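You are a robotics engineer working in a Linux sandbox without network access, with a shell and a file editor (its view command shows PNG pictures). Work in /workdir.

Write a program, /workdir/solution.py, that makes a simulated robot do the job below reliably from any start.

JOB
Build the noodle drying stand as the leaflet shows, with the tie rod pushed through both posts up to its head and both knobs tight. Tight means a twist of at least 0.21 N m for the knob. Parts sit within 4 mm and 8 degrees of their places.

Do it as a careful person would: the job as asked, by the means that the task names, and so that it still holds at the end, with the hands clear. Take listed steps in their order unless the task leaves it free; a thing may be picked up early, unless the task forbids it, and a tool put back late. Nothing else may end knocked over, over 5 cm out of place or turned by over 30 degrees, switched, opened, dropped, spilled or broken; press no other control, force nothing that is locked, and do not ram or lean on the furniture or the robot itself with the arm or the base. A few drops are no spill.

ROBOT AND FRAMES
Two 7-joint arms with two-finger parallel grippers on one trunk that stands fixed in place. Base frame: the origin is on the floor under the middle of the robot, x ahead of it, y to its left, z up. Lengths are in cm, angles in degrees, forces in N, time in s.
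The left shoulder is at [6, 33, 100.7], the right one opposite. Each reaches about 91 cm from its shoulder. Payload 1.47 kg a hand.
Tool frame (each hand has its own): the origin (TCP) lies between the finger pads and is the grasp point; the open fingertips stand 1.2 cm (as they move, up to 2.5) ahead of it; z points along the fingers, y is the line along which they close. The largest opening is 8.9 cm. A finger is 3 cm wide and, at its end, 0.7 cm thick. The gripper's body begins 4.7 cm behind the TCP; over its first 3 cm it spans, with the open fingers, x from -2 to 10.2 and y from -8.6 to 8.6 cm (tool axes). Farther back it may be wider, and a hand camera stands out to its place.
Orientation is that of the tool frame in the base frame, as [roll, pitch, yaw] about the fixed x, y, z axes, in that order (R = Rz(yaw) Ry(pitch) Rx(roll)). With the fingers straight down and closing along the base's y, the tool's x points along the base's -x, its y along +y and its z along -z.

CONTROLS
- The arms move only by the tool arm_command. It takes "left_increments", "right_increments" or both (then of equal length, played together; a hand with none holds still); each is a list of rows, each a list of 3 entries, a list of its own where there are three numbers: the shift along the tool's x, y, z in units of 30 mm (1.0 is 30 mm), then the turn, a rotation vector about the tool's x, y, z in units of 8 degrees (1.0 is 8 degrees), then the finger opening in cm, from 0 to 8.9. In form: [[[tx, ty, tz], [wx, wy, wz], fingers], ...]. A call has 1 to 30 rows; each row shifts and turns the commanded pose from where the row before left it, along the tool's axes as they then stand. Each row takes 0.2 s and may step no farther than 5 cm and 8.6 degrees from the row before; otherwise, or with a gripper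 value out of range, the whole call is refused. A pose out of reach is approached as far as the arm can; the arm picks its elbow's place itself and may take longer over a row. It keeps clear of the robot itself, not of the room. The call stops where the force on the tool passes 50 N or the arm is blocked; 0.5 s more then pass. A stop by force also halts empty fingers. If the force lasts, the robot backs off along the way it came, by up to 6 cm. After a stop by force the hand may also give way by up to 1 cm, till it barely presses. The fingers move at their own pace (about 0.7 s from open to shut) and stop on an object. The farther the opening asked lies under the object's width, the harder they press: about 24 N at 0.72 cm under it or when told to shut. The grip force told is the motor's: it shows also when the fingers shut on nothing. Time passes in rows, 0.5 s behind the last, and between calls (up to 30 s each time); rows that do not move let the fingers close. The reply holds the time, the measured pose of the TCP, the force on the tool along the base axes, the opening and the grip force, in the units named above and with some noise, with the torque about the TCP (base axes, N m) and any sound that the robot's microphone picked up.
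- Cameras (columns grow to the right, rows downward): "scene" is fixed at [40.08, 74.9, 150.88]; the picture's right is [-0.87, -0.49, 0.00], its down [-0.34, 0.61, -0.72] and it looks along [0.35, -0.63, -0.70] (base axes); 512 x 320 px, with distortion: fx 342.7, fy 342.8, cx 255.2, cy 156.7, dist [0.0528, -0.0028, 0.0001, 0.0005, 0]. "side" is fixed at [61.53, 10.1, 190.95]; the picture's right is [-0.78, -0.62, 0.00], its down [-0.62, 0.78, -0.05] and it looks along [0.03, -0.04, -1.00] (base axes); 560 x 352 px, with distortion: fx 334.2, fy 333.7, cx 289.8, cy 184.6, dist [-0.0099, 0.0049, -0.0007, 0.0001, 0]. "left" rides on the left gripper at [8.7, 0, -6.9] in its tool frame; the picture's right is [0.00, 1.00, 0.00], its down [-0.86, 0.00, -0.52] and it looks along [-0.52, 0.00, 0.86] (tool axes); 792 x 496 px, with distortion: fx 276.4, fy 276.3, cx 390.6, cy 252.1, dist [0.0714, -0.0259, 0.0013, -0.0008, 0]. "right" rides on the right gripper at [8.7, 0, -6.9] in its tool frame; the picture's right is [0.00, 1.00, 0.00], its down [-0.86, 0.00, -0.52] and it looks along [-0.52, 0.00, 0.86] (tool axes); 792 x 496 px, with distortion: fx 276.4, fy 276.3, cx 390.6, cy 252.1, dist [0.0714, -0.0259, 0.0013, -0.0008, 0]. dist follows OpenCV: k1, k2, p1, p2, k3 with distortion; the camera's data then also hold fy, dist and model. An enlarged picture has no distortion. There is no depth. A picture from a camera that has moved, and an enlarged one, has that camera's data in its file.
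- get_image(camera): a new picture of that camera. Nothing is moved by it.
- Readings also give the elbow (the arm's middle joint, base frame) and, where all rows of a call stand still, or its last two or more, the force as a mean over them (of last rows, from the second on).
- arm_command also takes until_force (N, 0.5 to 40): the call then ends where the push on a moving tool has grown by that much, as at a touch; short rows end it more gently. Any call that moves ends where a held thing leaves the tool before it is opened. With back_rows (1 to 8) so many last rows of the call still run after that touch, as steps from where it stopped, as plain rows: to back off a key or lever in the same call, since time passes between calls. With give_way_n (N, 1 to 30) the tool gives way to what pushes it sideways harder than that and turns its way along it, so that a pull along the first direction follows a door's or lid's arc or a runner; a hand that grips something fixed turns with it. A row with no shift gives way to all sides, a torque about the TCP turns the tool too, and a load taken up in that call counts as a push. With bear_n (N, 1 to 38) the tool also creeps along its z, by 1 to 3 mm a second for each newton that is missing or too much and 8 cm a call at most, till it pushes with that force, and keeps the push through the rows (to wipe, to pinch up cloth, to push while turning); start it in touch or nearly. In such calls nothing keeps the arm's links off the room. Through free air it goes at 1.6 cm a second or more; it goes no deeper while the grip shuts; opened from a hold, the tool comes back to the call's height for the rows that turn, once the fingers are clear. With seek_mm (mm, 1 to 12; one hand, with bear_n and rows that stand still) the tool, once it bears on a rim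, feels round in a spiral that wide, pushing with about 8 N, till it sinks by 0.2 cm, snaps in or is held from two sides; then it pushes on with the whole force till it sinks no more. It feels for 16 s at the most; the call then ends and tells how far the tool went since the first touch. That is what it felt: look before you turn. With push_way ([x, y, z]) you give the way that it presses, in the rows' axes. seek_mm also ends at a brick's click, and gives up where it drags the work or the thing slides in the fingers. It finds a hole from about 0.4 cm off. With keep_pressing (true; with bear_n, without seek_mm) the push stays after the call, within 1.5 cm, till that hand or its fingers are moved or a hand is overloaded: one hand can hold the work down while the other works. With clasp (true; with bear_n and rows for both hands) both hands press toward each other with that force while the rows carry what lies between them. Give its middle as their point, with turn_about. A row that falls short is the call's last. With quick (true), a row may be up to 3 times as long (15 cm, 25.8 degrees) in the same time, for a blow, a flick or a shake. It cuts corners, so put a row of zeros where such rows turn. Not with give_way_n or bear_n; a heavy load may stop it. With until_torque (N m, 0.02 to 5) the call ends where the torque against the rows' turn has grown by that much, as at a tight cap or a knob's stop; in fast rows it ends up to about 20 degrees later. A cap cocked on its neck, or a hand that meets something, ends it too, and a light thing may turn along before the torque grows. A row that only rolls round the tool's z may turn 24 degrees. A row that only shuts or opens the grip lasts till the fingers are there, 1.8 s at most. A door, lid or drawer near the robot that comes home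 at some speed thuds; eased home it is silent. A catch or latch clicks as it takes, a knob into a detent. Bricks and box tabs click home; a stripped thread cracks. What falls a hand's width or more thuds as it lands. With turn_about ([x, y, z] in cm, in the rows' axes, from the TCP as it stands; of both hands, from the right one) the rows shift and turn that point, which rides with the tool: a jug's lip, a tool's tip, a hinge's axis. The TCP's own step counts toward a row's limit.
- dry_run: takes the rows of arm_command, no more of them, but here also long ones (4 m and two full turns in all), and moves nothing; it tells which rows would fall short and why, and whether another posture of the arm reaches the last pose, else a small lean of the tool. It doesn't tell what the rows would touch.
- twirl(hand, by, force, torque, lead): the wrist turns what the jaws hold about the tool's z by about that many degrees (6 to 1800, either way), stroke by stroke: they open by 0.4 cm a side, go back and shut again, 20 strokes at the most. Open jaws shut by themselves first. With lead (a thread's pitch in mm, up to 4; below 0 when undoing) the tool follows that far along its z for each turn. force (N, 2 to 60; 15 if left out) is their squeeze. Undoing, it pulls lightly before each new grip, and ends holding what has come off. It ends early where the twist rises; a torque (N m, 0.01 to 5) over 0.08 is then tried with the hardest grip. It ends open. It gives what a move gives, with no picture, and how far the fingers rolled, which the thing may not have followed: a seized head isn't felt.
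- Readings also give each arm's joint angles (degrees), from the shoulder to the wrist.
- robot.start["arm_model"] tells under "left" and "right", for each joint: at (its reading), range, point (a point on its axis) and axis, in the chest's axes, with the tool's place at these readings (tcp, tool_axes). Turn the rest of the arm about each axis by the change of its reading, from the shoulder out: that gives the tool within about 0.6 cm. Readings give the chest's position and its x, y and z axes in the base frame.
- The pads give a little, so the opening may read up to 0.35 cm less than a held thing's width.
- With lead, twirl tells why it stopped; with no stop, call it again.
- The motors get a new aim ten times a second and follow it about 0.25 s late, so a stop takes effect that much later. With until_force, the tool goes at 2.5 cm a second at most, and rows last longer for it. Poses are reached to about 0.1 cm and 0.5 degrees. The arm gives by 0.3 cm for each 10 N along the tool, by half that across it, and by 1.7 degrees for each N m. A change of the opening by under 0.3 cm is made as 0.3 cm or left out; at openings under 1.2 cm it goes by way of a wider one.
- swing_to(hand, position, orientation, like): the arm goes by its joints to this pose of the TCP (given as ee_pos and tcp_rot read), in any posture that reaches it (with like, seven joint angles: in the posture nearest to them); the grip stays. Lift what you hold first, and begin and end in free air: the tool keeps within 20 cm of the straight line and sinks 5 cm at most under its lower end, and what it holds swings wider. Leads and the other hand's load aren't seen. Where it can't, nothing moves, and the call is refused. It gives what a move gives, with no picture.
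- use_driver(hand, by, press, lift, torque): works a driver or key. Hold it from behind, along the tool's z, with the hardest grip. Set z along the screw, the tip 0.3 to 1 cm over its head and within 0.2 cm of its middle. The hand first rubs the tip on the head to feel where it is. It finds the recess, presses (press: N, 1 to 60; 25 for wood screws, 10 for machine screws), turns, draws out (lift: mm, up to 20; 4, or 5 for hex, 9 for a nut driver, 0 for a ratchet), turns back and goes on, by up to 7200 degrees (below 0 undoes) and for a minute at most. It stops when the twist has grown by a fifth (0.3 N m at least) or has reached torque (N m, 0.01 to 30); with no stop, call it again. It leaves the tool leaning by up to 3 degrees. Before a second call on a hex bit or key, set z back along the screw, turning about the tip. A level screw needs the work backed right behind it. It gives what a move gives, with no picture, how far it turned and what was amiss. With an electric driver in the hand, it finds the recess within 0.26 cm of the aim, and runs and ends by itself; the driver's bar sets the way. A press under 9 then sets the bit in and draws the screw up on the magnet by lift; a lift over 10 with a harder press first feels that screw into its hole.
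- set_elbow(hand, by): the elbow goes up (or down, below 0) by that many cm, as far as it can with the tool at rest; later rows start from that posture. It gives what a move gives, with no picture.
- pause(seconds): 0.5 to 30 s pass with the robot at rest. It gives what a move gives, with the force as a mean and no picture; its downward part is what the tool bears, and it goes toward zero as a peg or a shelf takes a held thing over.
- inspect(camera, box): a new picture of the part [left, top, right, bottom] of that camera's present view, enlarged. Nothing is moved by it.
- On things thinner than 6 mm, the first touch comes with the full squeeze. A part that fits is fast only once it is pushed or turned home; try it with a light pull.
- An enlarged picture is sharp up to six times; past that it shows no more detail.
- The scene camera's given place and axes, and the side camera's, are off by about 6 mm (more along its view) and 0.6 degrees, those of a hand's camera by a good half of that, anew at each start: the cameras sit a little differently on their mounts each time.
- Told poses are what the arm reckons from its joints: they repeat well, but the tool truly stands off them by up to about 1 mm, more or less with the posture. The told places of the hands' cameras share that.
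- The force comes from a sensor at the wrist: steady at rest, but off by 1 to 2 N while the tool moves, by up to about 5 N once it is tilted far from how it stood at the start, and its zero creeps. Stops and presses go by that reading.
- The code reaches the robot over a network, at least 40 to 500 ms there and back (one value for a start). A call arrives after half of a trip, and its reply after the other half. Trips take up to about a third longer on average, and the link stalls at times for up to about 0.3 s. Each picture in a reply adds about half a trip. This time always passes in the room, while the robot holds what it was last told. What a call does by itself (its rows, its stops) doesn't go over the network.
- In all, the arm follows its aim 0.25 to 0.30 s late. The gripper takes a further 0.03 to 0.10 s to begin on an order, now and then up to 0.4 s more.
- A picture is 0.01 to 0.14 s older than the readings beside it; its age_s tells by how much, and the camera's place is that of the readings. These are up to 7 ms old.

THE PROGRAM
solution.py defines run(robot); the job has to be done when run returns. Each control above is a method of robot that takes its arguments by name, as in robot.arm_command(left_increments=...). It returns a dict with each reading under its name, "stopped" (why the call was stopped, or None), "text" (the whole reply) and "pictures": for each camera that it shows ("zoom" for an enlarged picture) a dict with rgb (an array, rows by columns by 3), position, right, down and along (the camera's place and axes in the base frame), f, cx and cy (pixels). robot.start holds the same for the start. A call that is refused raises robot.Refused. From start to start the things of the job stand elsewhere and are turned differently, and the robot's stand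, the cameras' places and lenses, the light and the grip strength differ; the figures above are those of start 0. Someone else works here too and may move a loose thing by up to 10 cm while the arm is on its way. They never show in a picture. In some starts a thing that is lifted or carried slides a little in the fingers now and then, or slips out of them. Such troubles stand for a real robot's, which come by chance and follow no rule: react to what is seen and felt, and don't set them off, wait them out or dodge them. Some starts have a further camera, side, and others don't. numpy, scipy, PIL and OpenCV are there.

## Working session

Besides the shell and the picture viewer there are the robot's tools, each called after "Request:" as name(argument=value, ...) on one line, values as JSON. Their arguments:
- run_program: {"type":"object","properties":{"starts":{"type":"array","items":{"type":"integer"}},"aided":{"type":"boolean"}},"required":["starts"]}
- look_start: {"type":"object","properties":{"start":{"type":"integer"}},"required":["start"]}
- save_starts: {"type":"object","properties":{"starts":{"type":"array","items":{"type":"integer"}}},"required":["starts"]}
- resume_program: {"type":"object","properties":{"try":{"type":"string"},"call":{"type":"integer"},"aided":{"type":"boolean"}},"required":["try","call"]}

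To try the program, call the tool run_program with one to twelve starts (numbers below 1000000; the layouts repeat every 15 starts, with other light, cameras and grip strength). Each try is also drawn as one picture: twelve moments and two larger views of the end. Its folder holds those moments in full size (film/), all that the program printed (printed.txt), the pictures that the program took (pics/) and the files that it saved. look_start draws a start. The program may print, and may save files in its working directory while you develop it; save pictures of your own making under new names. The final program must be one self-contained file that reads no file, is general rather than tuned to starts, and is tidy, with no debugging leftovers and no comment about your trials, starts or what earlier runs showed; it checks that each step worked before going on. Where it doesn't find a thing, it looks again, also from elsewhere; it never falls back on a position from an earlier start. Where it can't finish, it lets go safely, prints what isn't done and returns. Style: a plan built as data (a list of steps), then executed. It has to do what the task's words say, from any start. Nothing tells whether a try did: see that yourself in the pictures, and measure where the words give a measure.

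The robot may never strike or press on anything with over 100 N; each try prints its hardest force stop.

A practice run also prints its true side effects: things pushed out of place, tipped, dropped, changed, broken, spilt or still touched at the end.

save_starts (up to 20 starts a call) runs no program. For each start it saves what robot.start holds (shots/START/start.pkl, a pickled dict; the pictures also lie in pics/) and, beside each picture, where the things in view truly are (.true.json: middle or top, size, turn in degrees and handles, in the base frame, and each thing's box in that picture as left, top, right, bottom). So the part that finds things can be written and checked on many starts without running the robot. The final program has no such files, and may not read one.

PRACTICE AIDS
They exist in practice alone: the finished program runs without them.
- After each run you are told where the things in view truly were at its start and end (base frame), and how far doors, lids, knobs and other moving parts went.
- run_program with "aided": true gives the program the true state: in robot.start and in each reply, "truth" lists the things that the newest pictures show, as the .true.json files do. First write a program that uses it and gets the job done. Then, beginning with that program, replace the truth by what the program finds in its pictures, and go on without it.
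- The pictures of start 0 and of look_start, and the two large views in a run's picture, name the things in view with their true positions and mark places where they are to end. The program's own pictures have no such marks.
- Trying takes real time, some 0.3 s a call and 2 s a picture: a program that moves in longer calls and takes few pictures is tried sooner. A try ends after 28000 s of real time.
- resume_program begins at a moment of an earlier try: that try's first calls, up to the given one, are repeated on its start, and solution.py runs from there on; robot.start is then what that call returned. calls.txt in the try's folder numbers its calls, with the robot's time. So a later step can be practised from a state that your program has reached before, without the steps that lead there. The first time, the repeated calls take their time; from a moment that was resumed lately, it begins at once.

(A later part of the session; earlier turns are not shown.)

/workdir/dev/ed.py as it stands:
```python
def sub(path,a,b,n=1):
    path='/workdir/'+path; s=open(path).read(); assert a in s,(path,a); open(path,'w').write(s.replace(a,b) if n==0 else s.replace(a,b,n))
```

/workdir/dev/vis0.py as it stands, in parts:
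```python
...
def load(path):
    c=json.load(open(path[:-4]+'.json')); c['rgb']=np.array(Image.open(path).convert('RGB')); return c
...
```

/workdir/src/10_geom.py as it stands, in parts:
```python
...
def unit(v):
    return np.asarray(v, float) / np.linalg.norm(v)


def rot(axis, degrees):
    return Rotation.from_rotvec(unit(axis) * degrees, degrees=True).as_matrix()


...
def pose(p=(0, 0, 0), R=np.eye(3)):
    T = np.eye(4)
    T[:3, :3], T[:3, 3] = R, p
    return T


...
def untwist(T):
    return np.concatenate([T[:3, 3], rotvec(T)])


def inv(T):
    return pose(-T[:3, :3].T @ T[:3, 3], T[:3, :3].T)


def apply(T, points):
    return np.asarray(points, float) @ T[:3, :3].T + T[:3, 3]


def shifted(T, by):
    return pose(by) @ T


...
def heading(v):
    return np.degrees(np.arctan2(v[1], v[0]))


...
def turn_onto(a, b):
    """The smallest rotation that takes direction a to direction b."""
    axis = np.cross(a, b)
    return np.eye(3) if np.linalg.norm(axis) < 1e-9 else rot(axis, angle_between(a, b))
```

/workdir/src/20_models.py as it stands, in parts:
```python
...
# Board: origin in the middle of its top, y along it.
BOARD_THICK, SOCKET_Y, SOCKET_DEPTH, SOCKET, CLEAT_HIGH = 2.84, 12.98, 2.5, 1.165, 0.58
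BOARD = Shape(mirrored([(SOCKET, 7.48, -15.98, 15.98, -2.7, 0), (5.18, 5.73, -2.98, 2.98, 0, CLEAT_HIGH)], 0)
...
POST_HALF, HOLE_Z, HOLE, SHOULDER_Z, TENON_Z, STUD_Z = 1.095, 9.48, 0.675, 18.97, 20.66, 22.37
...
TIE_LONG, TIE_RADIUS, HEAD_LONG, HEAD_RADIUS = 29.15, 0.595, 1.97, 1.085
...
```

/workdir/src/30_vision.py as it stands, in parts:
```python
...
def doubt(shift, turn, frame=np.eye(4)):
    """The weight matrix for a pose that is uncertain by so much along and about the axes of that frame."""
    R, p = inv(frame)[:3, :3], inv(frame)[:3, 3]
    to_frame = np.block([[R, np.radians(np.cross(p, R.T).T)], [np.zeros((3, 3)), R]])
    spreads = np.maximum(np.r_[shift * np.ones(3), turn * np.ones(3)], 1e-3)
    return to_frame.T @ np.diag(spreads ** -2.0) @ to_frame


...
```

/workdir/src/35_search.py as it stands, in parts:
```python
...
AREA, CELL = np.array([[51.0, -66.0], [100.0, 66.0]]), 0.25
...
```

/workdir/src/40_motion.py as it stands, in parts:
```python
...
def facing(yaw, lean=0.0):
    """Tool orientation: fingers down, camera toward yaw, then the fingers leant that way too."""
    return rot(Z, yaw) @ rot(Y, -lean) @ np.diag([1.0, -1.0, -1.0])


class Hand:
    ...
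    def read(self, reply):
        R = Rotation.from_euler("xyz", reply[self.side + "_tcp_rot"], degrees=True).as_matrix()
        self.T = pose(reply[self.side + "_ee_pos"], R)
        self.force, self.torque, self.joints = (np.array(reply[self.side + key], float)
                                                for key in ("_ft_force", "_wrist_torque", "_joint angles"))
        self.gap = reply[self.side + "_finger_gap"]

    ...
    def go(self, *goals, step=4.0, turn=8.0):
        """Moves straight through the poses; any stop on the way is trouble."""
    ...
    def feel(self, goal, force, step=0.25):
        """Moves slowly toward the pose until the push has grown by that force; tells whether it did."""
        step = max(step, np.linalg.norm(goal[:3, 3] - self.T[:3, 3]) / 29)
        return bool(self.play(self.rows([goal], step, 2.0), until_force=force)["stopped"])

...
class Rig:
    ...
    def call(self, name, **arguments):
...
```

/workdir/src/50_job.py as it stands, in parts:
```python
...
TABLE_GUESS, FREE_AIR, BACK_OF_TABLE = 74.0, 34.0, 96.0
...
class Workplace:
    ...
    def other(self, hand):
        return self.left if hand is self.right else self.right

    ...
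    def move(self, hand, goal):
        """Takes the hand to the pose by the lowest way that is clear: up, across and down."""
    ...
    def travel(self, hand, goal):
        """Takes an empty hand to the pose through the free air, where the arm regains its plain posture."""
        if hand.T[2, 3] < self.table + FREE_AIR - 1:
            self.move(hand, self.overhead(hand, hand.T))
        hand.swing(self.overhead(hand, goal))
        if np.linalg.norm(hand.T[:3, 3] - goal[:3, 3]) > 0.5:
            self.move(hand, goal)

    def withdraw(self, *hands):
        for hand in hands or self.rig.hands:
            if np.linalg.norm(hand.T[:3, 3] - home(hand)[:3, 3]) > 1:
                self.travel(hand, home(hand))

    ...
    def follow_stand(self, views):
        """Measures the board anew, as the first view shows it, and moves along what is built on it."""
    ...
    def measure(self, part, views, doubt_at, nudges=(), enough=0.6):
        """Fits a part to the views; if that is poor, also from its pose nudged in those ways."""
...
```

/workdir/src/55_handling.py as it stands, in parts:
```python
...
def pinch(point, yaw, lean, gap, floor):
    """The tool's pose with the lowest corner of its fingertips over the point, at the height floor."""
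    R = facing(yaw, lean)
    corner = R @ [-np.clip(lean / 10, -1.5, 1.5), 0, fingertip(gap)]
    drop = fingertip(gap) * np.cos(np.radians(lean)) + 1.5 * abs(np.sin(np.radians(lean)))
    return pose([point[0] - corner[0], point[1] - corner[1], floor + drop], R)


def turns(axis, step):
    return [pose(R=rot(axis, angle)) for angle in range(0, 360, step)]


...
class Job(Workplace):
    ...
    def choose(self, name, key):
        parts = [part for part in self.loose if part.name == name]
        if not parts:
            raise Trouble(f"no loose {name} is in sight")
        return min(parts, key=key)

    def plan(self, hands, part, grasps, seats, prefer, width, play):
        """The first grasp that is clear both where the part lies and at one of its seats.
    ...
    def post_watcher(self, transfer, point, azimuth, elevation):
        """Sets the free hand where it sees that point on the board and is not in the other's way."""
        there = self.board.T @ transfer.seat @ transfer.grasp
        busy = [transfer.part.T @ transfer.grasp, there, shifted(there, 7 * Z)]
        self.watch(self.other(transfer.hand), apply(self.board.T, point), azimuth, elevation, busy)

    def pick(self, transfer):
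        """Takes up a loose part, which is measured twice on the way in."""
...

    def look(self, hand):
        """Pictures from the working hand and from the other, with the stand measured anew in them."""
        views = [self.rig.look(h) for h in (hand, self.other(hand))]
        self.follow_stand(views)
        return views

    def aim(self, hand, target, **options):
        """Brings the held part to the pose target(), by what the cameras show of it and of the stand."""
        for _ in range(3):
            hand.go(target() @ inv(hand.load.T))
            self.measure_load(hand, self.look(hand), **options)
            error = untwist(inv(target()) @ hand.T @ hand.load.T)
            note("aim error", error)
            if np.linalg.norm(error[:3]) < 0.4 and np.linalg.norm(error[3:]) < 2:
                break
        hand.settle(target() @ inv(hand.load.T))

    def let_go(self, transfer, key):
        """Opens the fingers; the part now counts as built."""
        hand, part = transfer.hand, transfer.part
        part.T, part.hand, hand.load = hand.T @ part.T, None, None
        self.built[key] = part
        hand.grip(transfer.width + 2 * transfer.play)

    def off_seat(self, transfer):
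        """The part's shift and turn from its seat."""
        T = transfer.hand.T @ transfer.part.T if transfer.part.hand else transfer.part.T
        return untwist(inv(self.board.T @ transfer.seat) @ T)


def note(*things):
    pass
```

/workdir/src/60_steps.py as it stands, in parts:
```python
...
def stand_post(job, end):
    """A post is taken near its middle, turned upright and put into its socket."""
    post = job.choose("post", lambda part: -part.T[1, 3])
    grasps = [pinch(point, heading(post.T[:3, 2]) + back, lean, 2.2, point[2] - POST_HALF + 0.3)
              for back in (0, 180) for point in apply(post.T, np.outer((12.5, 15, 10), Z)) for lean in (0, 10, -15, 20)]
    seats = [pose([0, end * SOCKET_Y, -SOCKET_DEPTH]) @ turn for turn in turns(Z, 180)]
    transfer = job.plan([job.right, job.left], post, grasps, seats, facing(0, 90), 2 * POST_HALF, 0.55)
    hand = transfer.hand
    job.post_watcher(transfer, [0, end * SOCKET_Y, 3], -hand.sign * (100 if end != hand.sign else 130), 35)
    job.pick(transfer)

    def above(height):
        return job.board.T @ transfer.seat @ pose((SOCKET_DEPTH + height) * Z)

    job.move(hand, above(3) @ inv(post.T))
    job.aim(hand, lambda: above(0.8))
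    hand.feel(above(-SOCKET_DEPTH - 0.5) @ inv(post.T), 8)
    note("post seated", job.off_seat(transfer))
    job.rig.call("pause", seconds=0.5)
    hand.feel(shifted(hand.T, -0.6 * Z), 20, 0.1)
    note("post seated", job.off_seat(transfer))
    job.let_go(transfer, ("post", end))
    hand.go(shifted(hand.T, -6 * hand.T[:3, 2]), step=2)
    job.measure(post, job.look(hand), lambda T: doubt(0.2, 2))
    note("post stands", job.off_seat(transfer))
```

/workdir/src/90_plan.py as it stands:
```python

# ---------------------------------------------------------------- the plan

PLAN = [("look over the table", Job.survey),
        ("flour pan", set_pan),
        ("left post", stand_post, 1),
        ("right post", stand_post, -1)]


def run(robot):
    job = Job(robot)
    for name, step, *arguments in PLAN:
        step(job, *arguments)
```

```bash
cd /workdir && cut -c1-230 runs/011_start0/log.txt | head -120; python3 - <<'E'
import pickle
for s in range(15):
    d=pickle.load(open(f'/workdir/shots/{s}/start.pkl','rb')); print(s,d['left_ee_pos'],d['right_ee_pos'],d['chest position'])
E
```

```text
===== 0 look over the table from call 0
  #1 4s swing l [ 42.03  37.97 110.02] f [ 0.8 -0.5 -0.1] tq [0.07 0.11 0.03] gap 8.9 q [ -8 -38  -1 135   2  63 -10]   
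  #2 7s swing r [ 42.   -37.99 109.96] f [ 0.1 -0.3  0.1] tq [0.04 0.03 0.01] gap 8.9 q [ -9 -38  -1 135   3  63 -10]   
  #3 9s swing l [ 63.03  32.96 108.02] f [ 0.3 -0.3 -0.3] tq [0.06 0.02 0.04] gap 8.9 q [  0  -3   1 112   0  43   0]   
  #5 11s swing l [ 63.     7.95 107.94] f [ 0.4 -0.1 -0.3] tq [0.03 0.04 0.02] gap 8.9 q [ 46  10 -21  97 -11  49  32]   
  #7 15s arm_c l [63.82  7.34 92.27] f [0.2 0.  0. ] tq [0.   0.04 0.  ] gap 8.9 q [ 28  34  -6  76   3  69 -58] 11  
  #9 18s arm_c l [75.94  5.25 89.37] f [ 0.2  0.7 -0.4] tq [-0.01 -0.01 -0.03] gap 8.9 q [ 54  47 -38  91  15  10  22] 12  
  #11 22s arm_c l [66.76 15.17 90.18] f [ 0.7  0.  -0.6] tq [ 0.01  0.1  -0.01] gap 8.9 q [ 49  46 -49  76  34  73  83] 12  
  #13 24s arm_c l [ 62.98  16.36 108.03] f [0.6 0.1 0.1] tq [-0.01  0.08  0.  ] gap 8.9 q [ 48  35 -54  62  27  95  87] 5  
  #14 26s swing l [ 42.    38.05 110.  ] f [ 0.6 -0.1 -0.5] tq [0.03 0.07 0.02] gap 8.9 q [ -8 -38  -1 135   3  64 -10]   
  #15 29s swing r [ 62.9  -33.09 108.02] f [-0.2  0.   0.2] tq [0.   0.   0.01] gap 8.9 q [ -2  -3   1 112   0  43   0]   
  #17 32s swing r [ 62.97  -7.99 108.01] f [ 0.2 -0.2 -0.1] tq [0.03 0.01 0.01] gap 8.9 q [ 46  10 -21  97 -11  50  32]   
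  #19 35s arm_c r [63.95 -2.82 92.3 ] f [-0.5  0.4  0.7] tq [-0.07 -0.07  0.  ] gap 8.9 q [ 30  40  -4  68   2  72 -54] 11  
  #21 38s arm_c r [75.79 -0.75 89.24] f [ 0.   0.  -0.5] tq [-0.01 -0.05  0.  ] gap 8.9 q [ 56  51 -38  85  11  14  30] 12  
  #23 41s arm_c r [ 66.83 -10.71  90.26] f [ 0.1  0.3 -0.1] tq [-0.05  0.    0.01] gap 8.9 q [ 49  48 -46  71  33  75  89] 12  
  #25 43s arm_c r [ 61.27 -13.   107.98] f [ 0.6 -0.1  0.1] tq [0.01 0.08 0.  ] gap 8.9 q [ 52  32 -51  65  24  93  92] 5  
  #26 46s swing r [ 41.97 -38.01 109.99] f [ 0.3 -0.1  0.1] tq [0.01 0.03 0.01] gap 8.9 q [ -8 -38  -1 135   3  64 -10]   
* cal 0.94 [(array([-0.33,  0.11,  0.59,  0.19,  0.19, -0.11]), np.float32(-0.09109628)), (array([ 0.04, -0.21,  0.06, -0.01,  0.22,  0.22]), np.float32(-0.12393445))] [70.84  2.46 76.89  0.    0.    3.19]
===== 1 flour pan from call 26
  #27 55s swing r [ 62.21 -10.83 108.02] f [0.  0.  0.1] tq [-0.01  0.01  0.  ] gap 8.9 q [ 16   0   4 113  11  32 -17]   
  #28 57s arm_c r [ 62.19 -10.84  88.81] f [0.2 0.4 0. ] tq [-0.04  0.03 -0.02] gap 8.9 q [ 14  17  11 126  29   2 -36] 5  
  #29 60s swing l [ 82.41  14.12 108.1 ] f [ 0.1 -0.2 -0.5] tq [ 0.05 -0.03  0.04] gap 8.9 q [ 25  40 -15  60  -3  43  19]   
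  #30 63s arm_c l [84.54 13.42 87.55] f [ 0.4  0.  -0.3] tq [0.03 0.02 0.02] gap 1.47 q [ 25  54 -15  70  -3  19  24] 6  
* measure pan 1.00 110 [-0.03 -0.13  0.03 -0.    0.   -0.17] | est-true [-0.06 -0.14  0.02] flour pan yaw -89.0 tilt 0
  #32 65s arm_c l [84.33 13.51 81.37] f [ 0.8 -0.2 -0.3] tq [0.05 0.09 0.05] gap 1.47 q [ 25  60 -16  69  -3  14  26] 2  
* measure pan 1.00 226 [ 0.01 -0.03 -0.03 -0.    0.    0.06] | est-true [-0.05 -0.17 -0.01] flour pan yaw -89.0 tilt 0
  #34 66s arm_c l [84.4  13.41 79.88] f [ 0.5 -0.4 -0.6] tq [0.08 0.04 0.07] gap 1.47 q [ 25  62 -16  68  -3  13  26] 1  
  #35 68s arm_c l [84.43 13.4  77.4 ] f [ 0.7 -0.6 -0.5] tq [0.1  0.05 0.08] gap 1.47 q [ 25  66 -16  67  -3  11  27] 5 {'until_force': 6} 
  #36 69s arm_c l [84.42 13.39 77.4 ] f [ 0.3 -0.5  0. ] tq [ 0.11 -0.06  0.09] gap 0.32 q [ 25  66 -16  67  -3  11  27] 1  
  #37 70s arm_c l [84.42 13.35 81.37] f [ 0.6 -0.3 -2. ] tq [0.18 0.04 0.05] gap 0.32 q [ 25  61 -16  69  -3  14  26] 3  
  #38 75s arm_c l [68.47 11.71 83.32] f [ 0.3 -0.2 -1.6] tq [0.17 0.06 0.04] gap 0.32 q [ 53  38 -36 115  -6  -2  40] 10  
  #39 76s arm_c l [68.4  11.77 81.71] f [ 0.4 -0.6 -1.7] tq [0.22 0.06 0.08] gap 0.32 q [ 54  40 -36 114  -5  -4  41] 1  
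* board 0.90 405 [-0.03 -0.12 -0.01 -0.    0.   -0.06]
* measure pan 0.91 130 [ 0.08  0.08 -0.09  0.41 -1.08  0.63] | est-true [-0.09 -0.21  0.01] flour pan yaw -86.0 tilt 1
* aim error [ 0.14  0.25 -0.07  0.49 -1.28  0.86]
  #42 78s arm_c l [68.46 11.66 81.6 ] f [ 0.7 -0.3 -2. ] tq [0.19 0.07 0.05] gap 0.32 q [ 50  39 -32 114  -6  -2  39] 1  
  #43 79s arm_c l [68.44 11.53 81.75] f [ 0.2 -0.2 -1.6] tq [0.17 0.04 0.03] gap 0.32 q [ 50  39 -33 114  -6  -3  39] 1  
  #44 81s arm_c l [68.55 11.56 81.91] f [ 0.6 -0.4 -2.2] tq [0.2  0.04 0.05] gap 0.32 q [ 51  39 -33 114  -6  -3  39] 1  
  #45 83s arm_c l [68.55 11.61 80.42] f [ 0.4 -0.4 -0.3] tq [0.16 0.05 0.05] gap 0.32 q [ 50  41 -32 113  -5  -4  39] 8 {'until_force': 4} ["stopped in row 8 (left hand): the force on the tool changed by as much as was asked; the 
* pan seated [ 0.07  0.02  0.07 -0.06  0.21  0.11]
  #46 85s arm_c l [68.53 11.61 80.45] f [1.3 0.3 1.8] tq [ 0.11 -0.02  0.05] gap 1.54 q [ 50  41 -32 113  -5  -4  39] 1  
  #47 86s arm_c l [68.5  11.65 84.34] f [ 0.2 -0.6 -0.5] tq [0.1  0.01 0.08] gap 1.47 q [ 51  36 -33 114  -6   1  38] 3  
* board 0.93 504 [ 0.01  0.01 -0.   -0.    0.   -0.02]
* measure pan 0.96 189 [ 0.01 -0.05 -0.03  0.35 -0.15  0.04] | est-true [-0.1  -0.18  0.03] flour pan yaw -87.0 tilt 0
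* pan lies [ 0.07 -0.03  0.05  0.29  0.06  0.15]
  #50 89s arm_c l [ 68.47  11.65 108.11] f [ 0.2  0.  -0.6] tq [ 0.03 -0.01  0.02] gap 1.47 q [ 57  14 -38 100 -11  34  32] 6  
  #51 91s swing l [ 41.95  37.99 109.99] f [ 0.9 -0.3 -0.6] tq [0.05 0.12 0.03] gap 1.47 q [ -8 -38  -1 135   3  64 -10]   
  #52 94s arm_c r [ 62.18 -10.66 107.99] f [0.1 0.2 0.3] tq [-0.04  0.04 -0.01] gap 8.9 q [ 20   0   1 113  11  32 -17] 5  
  #53 95s swing r [ 41.93 -38.07 110.  ] f [-0.4 -0.7  0.6] tq [0.08 0.   0.01] gap 8.9 q [ -8 -39  -1 135   3  64 -10]   
===== 2 left post from call 53
  #54 98s swing l [ 67.65  29.44 108.04] f [ 0.3 -0.3 -0.6] tq [ 0.    0.   -0.09] gap 1.47 q [-67  65  86  86   4  63 -82]   
  #55 100s arm_c l [67.61 29.41 82.09] f [ 0.2 -0.5 -0.3] tq [ 0.02 -0.01 -0.08] gap 1.47 q [ -64   84   70   90   -2   52 -101] 7  
  #56 103s swing r [ 64.79 -20.21 108.  ] f [ 0.2 -0.2  0.1] tq [0.03 0.04 0.  ] gap 8.9 q [12 28  0 60  0 92  9]   
  #57 105s arm_c r [ 68.63 -19.43  86.92] f [ 0.3 -0.3  0.2] tq [0.05 0.05 0.  ] gap 3.26 q [12 39  0 78  0 63  9] 6  
* measure post 0.97 206 [ 0.01 -0.02 -0.02  0.04 -0.    0.  ] | est-true [-0.14 -0.02  0.  ] post yaw -87.0 tilt 90
  #59 107s arm_c r [ 68.67 -19.38  80.83] f [-0.1  0.2  0.4] tq [-0.03 -0.01  0.01] gap 3.26 q [12 43  1 81  0 56  9] 2  
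* measure post 0.95 402 [ 0.01  0.   -0.01  0.04 -0.   -0.  ] | est-true [-0.14 -0.02 -0.01] post yaw -87.0 tilt 90
  #61 108s arm_c r [ 68.64 -19.45  79.27] f [-0.1  0.1 -0.1] tq [0.01 0.   0.01] gap 3.26 q [12 44  0 82  0 54  9] 1  
  #62 110s arm_c r [ 68.68 -19.51  76.76] f [ 0.4 -0.1  0.3] tq [0.02 0.06 0.  ] gap 3.26 q [12 47  0 82  0 51  9] 5 {'until_force': 6} 
  #63 111s arm_c r [ 68.68 -19.51  76.75] f [ 0.  -0.2  0.2] tq [ 0.04 -0.05  0.01] gap 2.21 q [12 47  0 82  0 51  9] 1  
  #64 113s arm_c r [ 68.57 -19.49  80.65] f [ 0.2  0.  -0.5] tq [-0.01  0.02  0.  ] gap 2.21 q [12 43  0 82  0 55  9] 3  
  #65 118s arm_c r [68.33 15.25 92.39] f [-0.3  0.8 -0.3] tq [-0.02  0.08 -0.09] gap 2.21 q [ 91  97 -90  86 -17   2 114] 19  
  #66 120s arm_c r [68.54 15.03 90.21] f [ 0.1  0.3 -0.5] tq [-0.01  0.05 -0.05] gap 2.21 q [ 90 100 -89  85 -15   3 115] 1  
* board 0.87 340 [ 0.02  0.08 -0.11  0.    0.    0.04]
* measure post 0.92 274 [ 0.01 -0.    0.01  0.49  0.03  0.08] | est-true [-0.09 -0.03 -0.01] post yaw -87.0 tilt 0
* aim error [ 0.05 -0.22  0.12  0.53  0.1  -0.27]
  #69 121s arm_c r [68.46 15.37 90.03] f [-0.1  0.  -0.4] tq [-0.01  0.07  0.01] gap 2.21 q [ 90 100 -90  84 -15   3 115] 1  
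  #70 122s arm_c r [68.45 15.38 90.16] f [ 0.1  0.4 -0.7] tq [ 0.    0.03 -0.07] gap 2.21 q [ 90 100 -90  84 -16   4 115] 1  
  #71 123s arm_c r [68.49 15.3  90.07] f [ 0.1  0.3 -0.7] tq [-0.01  0.03 -0.04] gap 2.21 q [ 90 100 -90  84 -15   3 115] 1  
  #72 127s arm_c r [68.48 15.4  87.36] f [0.4 0.9 0.2] tq [ 0.05 -0.04 -0.06] gap 2.21 q [ 90 103 -90  82 -14   5 117] 16 {'until_force': 8} ["stopped in row 16 (right hand): the force on the tool changed by as much as was asked; 
* post seated [ 0.03  0.14  0.58  0.46  0.03 -0.16]
  #73 128s pause l [67.55 29.42 82.02] f [ 0.  -0.3 -0.4] tq [ 0.   -0.01 -0.05] gap 1.47 q [ -64   84   70   90   -2   52 -101]  {'seconds': 0.5} 
  #73 128s pause r [68.47 15.41 87.36] f [0.6 1.  0.1] tq [ 0.04 -0.05 -0.08] gap 2.21 q [ 90 103 -90  82 -14   5 117]  {'seconds': 0.5} 
  #74 130s arm_c r [68.44 15.42 87.36] f [-1.3  0.   7.7] tq [ 0.    0.01 -0.07] gap 2.21 q [ 90 103 -90  82 -14   5 117] 6 {'until_force': 20} 
* post seated [ 0.01  0.12  0.58  0.28 -0.06 -0.26]
  #75 131s arm_c r [68.43 15.41 87.35] f [-0.2  0.3  0.1] tq [-0.01  0.03 -0.04] gap 3.33 q [ 90 104 -90  82 -13   5 117] 1  
  #76 133s arm_c r [62.47 15.08 86.72] f [0.3 0.4 0.2] tq [ 0.    0.05 -0.05] gap 3.33 q [102 104 -87  95 -13   4 117] 4  
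* board 0.84 357 [ 0.01  0.04  0.01  0.   -0.    0.02]
* measure post 0.93 301 [-0.05 -0.05  0.03 -0.05  0.14  0.31] | est-true [ 0.01 -0.04 -0.01] post yaw -87.0 tilt 0
* post stands [-0.04  0.07  0.61  0.23  0.08  0.05]
===== 3 right post from call 78
  #79 136s arm_c l [ 67.51  29.45 108.08] f [ 0.2  0.  -0.4] tq [ 0.   -0.01 -0.09] gap 1.47 q [-67  64  85  86   6  63 -83] 7  
  #80 139s swing l [ 59.18   4.25 107.97] f [ 0.4  0.1 -0.6] tq [ 0.   -0.02 -0.08] gap 1.47 q [-44  20  59 123 -69 -29  35]   
Traceback (most recent call last):
  File "solution.py", line 1095, in run
    try: step(job,*arguments)
         ~~~~^^^^^^^^^^^^^^^^
  File "solution.py", line 988, in stand_post
    job.post_watcher(transfer, [0, end * SOCKET_Y, 3], -hand.sign * (100 if end != hand.sign else 130), 35)
    ~~~~~~~~~~~~~~~~^^^^^^^^^^^^^^^^^^^^^^^^^^^^^^^^^^^^^^^^^^^^^^^^^^^^^^^^^^^^^^^^^^^^^^^^^^^^^^^^^^^^^^^
  File "solution.py", line 880, in post_watcher
    self.watch(self.other(transfer.hand), apply(self.board.T, point), azimuth, elevation, busy)
    ~~~~~~~~~~^^^^^^^^^^^^^^^^^^^^^^^^^^^^^^^^^^^^^^^^^^^^^^^^^^^^^^^^^^^^^^^^^^^^^^^^^^^^^^^^^
  File "solution.py", line 753, in watch
    return self.travel(hand, T)
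           ~~~~~~~~~~~^^^^^^^^^
  File "solution.py", line 737, in travel
    self.move(hand, goal)
    ~~~~~~~~~^^^^^^^^^^^^
  File "solution.py", line 721, in move
    raise Trouble(f"the {hand.side} hand has no clear way to {goal[:3, 3].round(1)}")
<run_path>.Trouble: the left hand has no clear way to [59.2  4.3 85.4]

0 [38.71, 25.37, 109.61] [38.45, -7.33, 108.27] [-0.02, 0.0, 100.71]
1 [45.22, 29.65, 101.24] [45.33, -9.3, 101.25] [0.01, 0.0, 100.71]
2 [32.27, 63.21, 105.26] [48.39, -10.41, 100.95] [0.01, -0.01, 100.71]
3 [38.02, 26.3, 107.72] [45.35, -9.1, 100.92] [0.01, -0.02, 100.7]
4 [31.92, 63.53, 107.27] [38.14, -9.08, 109.46] [-0.02, 0.01, 100.69]
5 [31.92, 63.55, 103.62] [43.7, -15.2, 100.14] [-0.0, -0.0, 100.7]
6 [32.1, 63.42, 103.52] [45.46, -8.75, 99.93] [0.01, 0.01, 100.71]
7 [31.48, 63.91, 109.56] [44.27, -13.51, 104.27] [0.0, -0.02, 100.7]
8 [31.95, 63.56, 104.01] [44.08, -14.07, 99.27] [-0.0, 0.0, 100.7]
9 [31.65, 63.8, 107.48] [43.97, -14.43, 104.11] [-0.0, 0.01, 100.7]
10 [32.34, 63.19, 106.57] [37.88, -9.9, 108.43] [0.01, -0.01, 100.7]
11 [42.99, 29.45, 104.58] [38.22, -8.57, 105.87] [0.01, -0.0, 100.68]
12 [31.66, 63.75, 98.86] [38.48, -7.1, 106.98] [0.01, 0.01, 100.7]
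13 [38.4, 25.83, 106.9] [37.55, -11.23, 109.44] [-0.01, -0.0, 100.67]
14 [31.3, 64.03, 103.34] [44.62, -12.25, 105.73] [-0.0, 0.01, 100.69]
```

```bash
cd /workdir && python3 - <<'E'
exec(open('dev/ed.py').read())
sub('src/20_models.py',"2.84, 12.98, 2.5, 1.165","2.84, 12.98, 1.92, 1.165")
sub('src/50_job.py',"if hand.T[2, 3] < self.table + FREE_AIR - 1:","if hand.T[2, 3] < self.table + FREE_AIR - 1 and hand.T[0, 3] > AREA[0, 0] - 2:")
sub('src/60_steps.py',"""    job.rig.call("pause", seconds=0.5)
    hand.feel(shifted(hand.T, -0.6 * Z), 20, 0.1)
    note("post seated", job.off_seat(transfer))
""","")
sub('src/60_steps.py',"""    note("post stands", job.off_seat(transfer))
""","""    note("post stands", job.off_seat(transfer))
    job.withdraw()


def hole_in(post, face):
    \"\"\"The middle of the cross hole on the post's left (1) or right (-1) face.\"\"\"
    return apply(post.T, [0, face * np.sign(post.T[1, 1]) * POST_HALF, HOLE_Z])


def lying_along(T, direction):
    \"\"\"The pose turned, by as little as will do, so that its z runs in that direction.\"\"\"
    return pose(T[:3, 3], turn_onto(T[:3, 2], direction) @ T[:3, :3])


def post_doubt(T):
    return doubt([0.06, 0.06, 0.03], 1.5)


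def enter_tie_rod(job):
    \"\"\"The tie rod is taken at its middle and pushed through the right post as far as the fingers can go.\"\"\"
    tie, near, far = job.choose("tie rod", lambda part: 0), job.built["post", -1], job.built["post", 1]
    grasps = [pinch(point, heading(tie.T[:3, 2]), lean, 1.2, max(point[2] - 0.9, job.table + 0.2))
              for point in apply(tie.T, np.outer((12.5, 11), Z)) for lean in (50, 45, 35)]
    height = HOLE_Z - SOCKET_DEPTH
    seats = [pose([0, -SOCKET_Y - POST_HALF - 15.5, height], rot(X, -90)) @ turn for turn in turns(Z, 10)]
    transfer = job.plan([job.right], tie, grasps, seats, rot(Y, -15) @ facing(90, 50), 2 * TIE_RADIUS, 0.6)
    hand = transfer.hand
    job.post_watcher(transfer, [0, -SOCKET_Y - 3, height], 170, 20)
    job.pick(transfer)

    def entered(depth):
        way = unit(hole_in(far, -1) - hole_in(near, -1))
        T = lying_along(job.board.T @ transfer.seat, way)
        return pose(hole_in(near, -1) + (depth - TIE_LONG) * way, T[:3, :3])

    job.move(hand, entered(-3) @ inv(tie.T))
    job.aim(hand, lambda: entered(-0.8), [near])
    for depth in (1, 3, 8, 13):
        hand.feel(entered(depth) @ inv(tie.T), 10, 0.3)
        note("tie", depth, untwist(inv(entered(0)) @ hand.T @ tie.T))
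    job.let_go(transfer, "tie rod")
    hand.go(shifted(hand.T, 4 * Z - 2 * Y), step=2)
    views = job.look(hand, [near, far])
    job.measure(tie, views, lambda T: doubt(0.5, 3, pose(16 * Z)))
    note("tie", untwist(inv(entered(0)) @ tie.T))
    job.withdraw()
""")
h='src/55_handling.py'
sub(h,"""    def look(self, hand):
        \"\"\"Pictures from the working hand and from the other, with the stand measured anew in them.\"\"\"
        views = [self.rig.look(h) for h in (hand, self.other(hand))]
        self.follow_stand(views)
""","""    def look(self, hand, posts=()):
        \"\"\"Pictures from the working hand and the other, with the board and these posts measured anew in them.\"\"\"
        views = [self.rig.look(h) for h in (hand, self.other(hand))]
        self.follow_stand(views)
        for post in posts:
            self.measure(post, views, lambda T: doubt([0.06, 0.06, 0.03], 1.5))
            note("post on board", untwist(inv(self.board.T) @ post.T))
""")
sub(h,"def aim(self, hand, target, **options):","def aim(self, hand, target, posts=(), **options):")
sub(h,"self.look(hand), **options","self.look(hand, posts), **options")
sub('src/60_steps.py',"""def post_doubt(T):
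    return doubt([0.06, 0.06, 0.03], 1.5)


""","")
sub('src/90_plan.py',"""stand_post, -1)]""","""stand_post, -1),
        ("tie rod, through the right post", enter_tie_rod)]""")
E
./dbuild.sh - 99 1
```

```text
(no output)
```

Request:
run_program(starts=[0,3], aided=true)

```text
start 0: the program ran to its end; ended at 203 s after 123 calls; force stops 0; side effects: dr prop is still touched; dr tie is still touched; picture: runs/012_start0/film.png
truly, at the start (base frame, cm): base board middle [70.9, 2.5, 75.7], turned -87.0 degrees; post middle [67.5, -19.5, 75.1], turned -87.0 degrees; notched bar middle [79.6, -29.6, 75.0], turned -86.0 degrees; post middle [70.1, -24.3, 75.1], turned -91.0 degrees; notched bar middle [74.7, -34.6, 75.0], turned -89.0 degrees; tie rod middle [71.9, -44.0, 75.8], turned -99.0 degrees; drying rod middle [73.2, 44.5, 75.8], turned -97.0 degrees; drying rod middle [72.6, 40.4, 75.8], turned -97.0 degrees; drying rod middle [72.1, 36.3, 75.8], turned -97.0 degrees; drying rod middle [71.5, 32.0, 75.8], turned -97.0 degrees; drying rod middle [71.0, 27.9, 75.8], turned -97.0 degrees; drying rod middle [70.4, 23.7, 75.8], turned -97.0 degrees; flour pan middle [86.5, 4.2, 75.1], turned -89.0 degrees; knob middle [59.0, 15.1, 75.1], turned -80.0 degrees; knob middle [56.8, -1.3, 75.1], turned -95.0 degrees
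truly, at the end (base frame, cm): base board middle [70.9, 2.5, 75.7], turned -87.0 degrees; post middle [70.2, 15.5, 86.1], turned -87.0 degrees; notched bar middle [79.6, -29.6, 75.0], turned -86.0 degrees; post middle [71.6, -10.5, 86.1], turned -87.0 degrees; notched bar middle [74.7, -34.6, 75.0], turned -89.0 degrees; tie rod middle [72.5, -29.6, 85.3], turned 2.0 degrees; drying rod middle [73.2, 44.5, 75.8], turned -97.0 degrees; drying rod middle [72.6, 40.4, 75.8], turned -97.0 degrees; drying rod middle [72.1, 36.3, 75.8], turned -97.0 degrees; drying rod middle [71.5, 32.0, 75.8], turned -97.0 degrees; drying rod middle [71.0, 27.9, 75.8], turned -97.0 degrees; drying rod middle [70.4, 23.7, 75.8], turned -97.0 degrees; flour pan middle [71.0, 2.5, 78.0], turned -87.0 degrees; knob middle [59.0, 15.1, 75.1], turned -80.0 degrees; knob middle [56.8, -1.3, 75.1], turned -95.0 degrees; rod prop middle [72.6, -29.0, 84.5], turned 3.0 degrees
step 0 look over the table from call 0
step 1 flour pan from call 26
step 2 left post from call 53
step 3 right post from call 80
step 4 tie rod, through the right post from call 107
b.aim(hand, lambda: entered(-0.8), [near])
    ~~~~~~~^^^^^^^^^^^^^^^^^^^^^^^^^^^^^^^^^^^^^
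  File "solution.py", line 927, in aim
    self.measure_load(hand, self.look(hand, posts), **options)
    ~~~~~~~~~~~~~~~~~^^^^^^^^^^^^^^^^^^^^^^^^^^^^^^^^^^^^^^^^^
  File "solution.py", line 912, in measure_load
    self.measure(hand.load, views, lambda T: doubt([0.5, 0.1, 0.5], [droop, 3, droop], inv(T) @ pads), slips)
    ~~~~~~~~~~~~^^^^^^^^^^^^^^^^^^^^^^^^^^^^^^^^^^^^^^^^^^^^^^^^^^^^^^^^^^^^^^^^^^^^^^^^^^^^^^^^^^^^^^^^^^^^^
  File "solution.py", line 827, in measure
    raise Trouble(f"the {part.name} is not seen where it should be")
<run_path>.Trouble: the tie rod is not seen where it should be

start 3: the program ran to its end; ended at 230 s after 139 calls; force stops 0; side effects: none; picture: runs/012_start3/film.png
truly, at the start (base frame, cm): base board middle [70.7, 0.8, 75.7], turned -88.0 degrees; post middle [70.9, -19.6, 75.1], turned -83.0 degrees; notched bar middle [72.2, -31.3, 75.0], turned -89.0 degrees; post middle [68.3, -26.2, 75.1], turned -85.0 degrees; notched bar middle [74.6, -39.1, 75.0], turned -91.0 degrees; tie rod middle [72.2, -45.6, 75.8], turned -99.0 degrees; drying rod middle [76.0, 44.5, 75.8], turned -107.0 degrees; drying rod middle [74.8, 40.5, 75.8], turned -107.0 degrees; drying rod middle [73.6, 36.5, 75.8], turned -107.0 degrees; drying rod middle [72.4, 32.4, 75.8], turned -107.0 degrees; drying rod middle [71.2, 28.4, 75.8], turned -107.0 degrees; drying rod middle [69.9, 24.3, 75.8], turned -107.0 degrees; flour pan middle [88.0, 3.7, 75.1], turned -87.0 degrees; knob middle [58.6, 10.7, 75.1], turned -98.0 degrees; knob middle [56.5, -1.0, 75.1], turned -82.0 degrees
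truly, at the end (base frame, cm): base board middle [70.3, 10.2, 75.7], turned -88.0 degrees; post middle [69.8, 23.1, 86.1], turned -88.0 degrees; notched bar middle [72.2, -31.3, 75.0], turned -89.0 degrees; post middle [70.8, -3.5, 86.1], turned -88.0 degrees; notched bar middle [74.6, -39.1, 75.0], turned -91.0 degrees; tie rod middle [71.4, -17.2, 82.3], turned 0.0 degrees; drying rod middle [74.2, 48.6, 75.8], turned -98.0 degrees; drying rod middle [73.6, 44.5, 75.8], turned -98.0 degrees; drying rod middle [73.0, 40.3, 75.8], turned -98.0 degrees; drying rod middle [72.4, 36.1, 75.8], turned -98.0 degrees; drying rod middle [71.9, 32.0, 75.8], turned -98.0 degrees; drying rod middle [71.3, 27.9, 75.8], turned -98.0 degrees; flour pan middle [70.2, 10.0, 78.0], turned -88.0 degrees; knob middle [58.6, 10.7, 75.1], turned -98.0 degrees; knob middle [56.5, -1.0, 75.1], turned -82.0 degrees; rod prop middle [72.1, -15.7, 76.4], turned 3.0 degrees
step 0 look over the table from call 0
step 1 flour pan from call 26
step 2 left post from call 53
step 3 right post from call 80
step 4 tie rod, through the right post from call 107
Traceback (most recent call last):
  File "solution.py", line 1137, in run
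    try: step(job,*arguments)
         ~~~~^^^^^^^^^^^^^^^^
  File "solution.py", line 1042, in enter_tie_rod
    views = job.look(hand, [near, far])
  File "solution.py", line 917, in look
    self.follow_stand(views)
    ~~~~~~~~~~~~~~~~~^^^^^^^
  File "solution.py", line 813, in follow_stand
    raise Trouble("the board is no longer where it was")
<run_path>.Trouble: the board is no longer where it was
```

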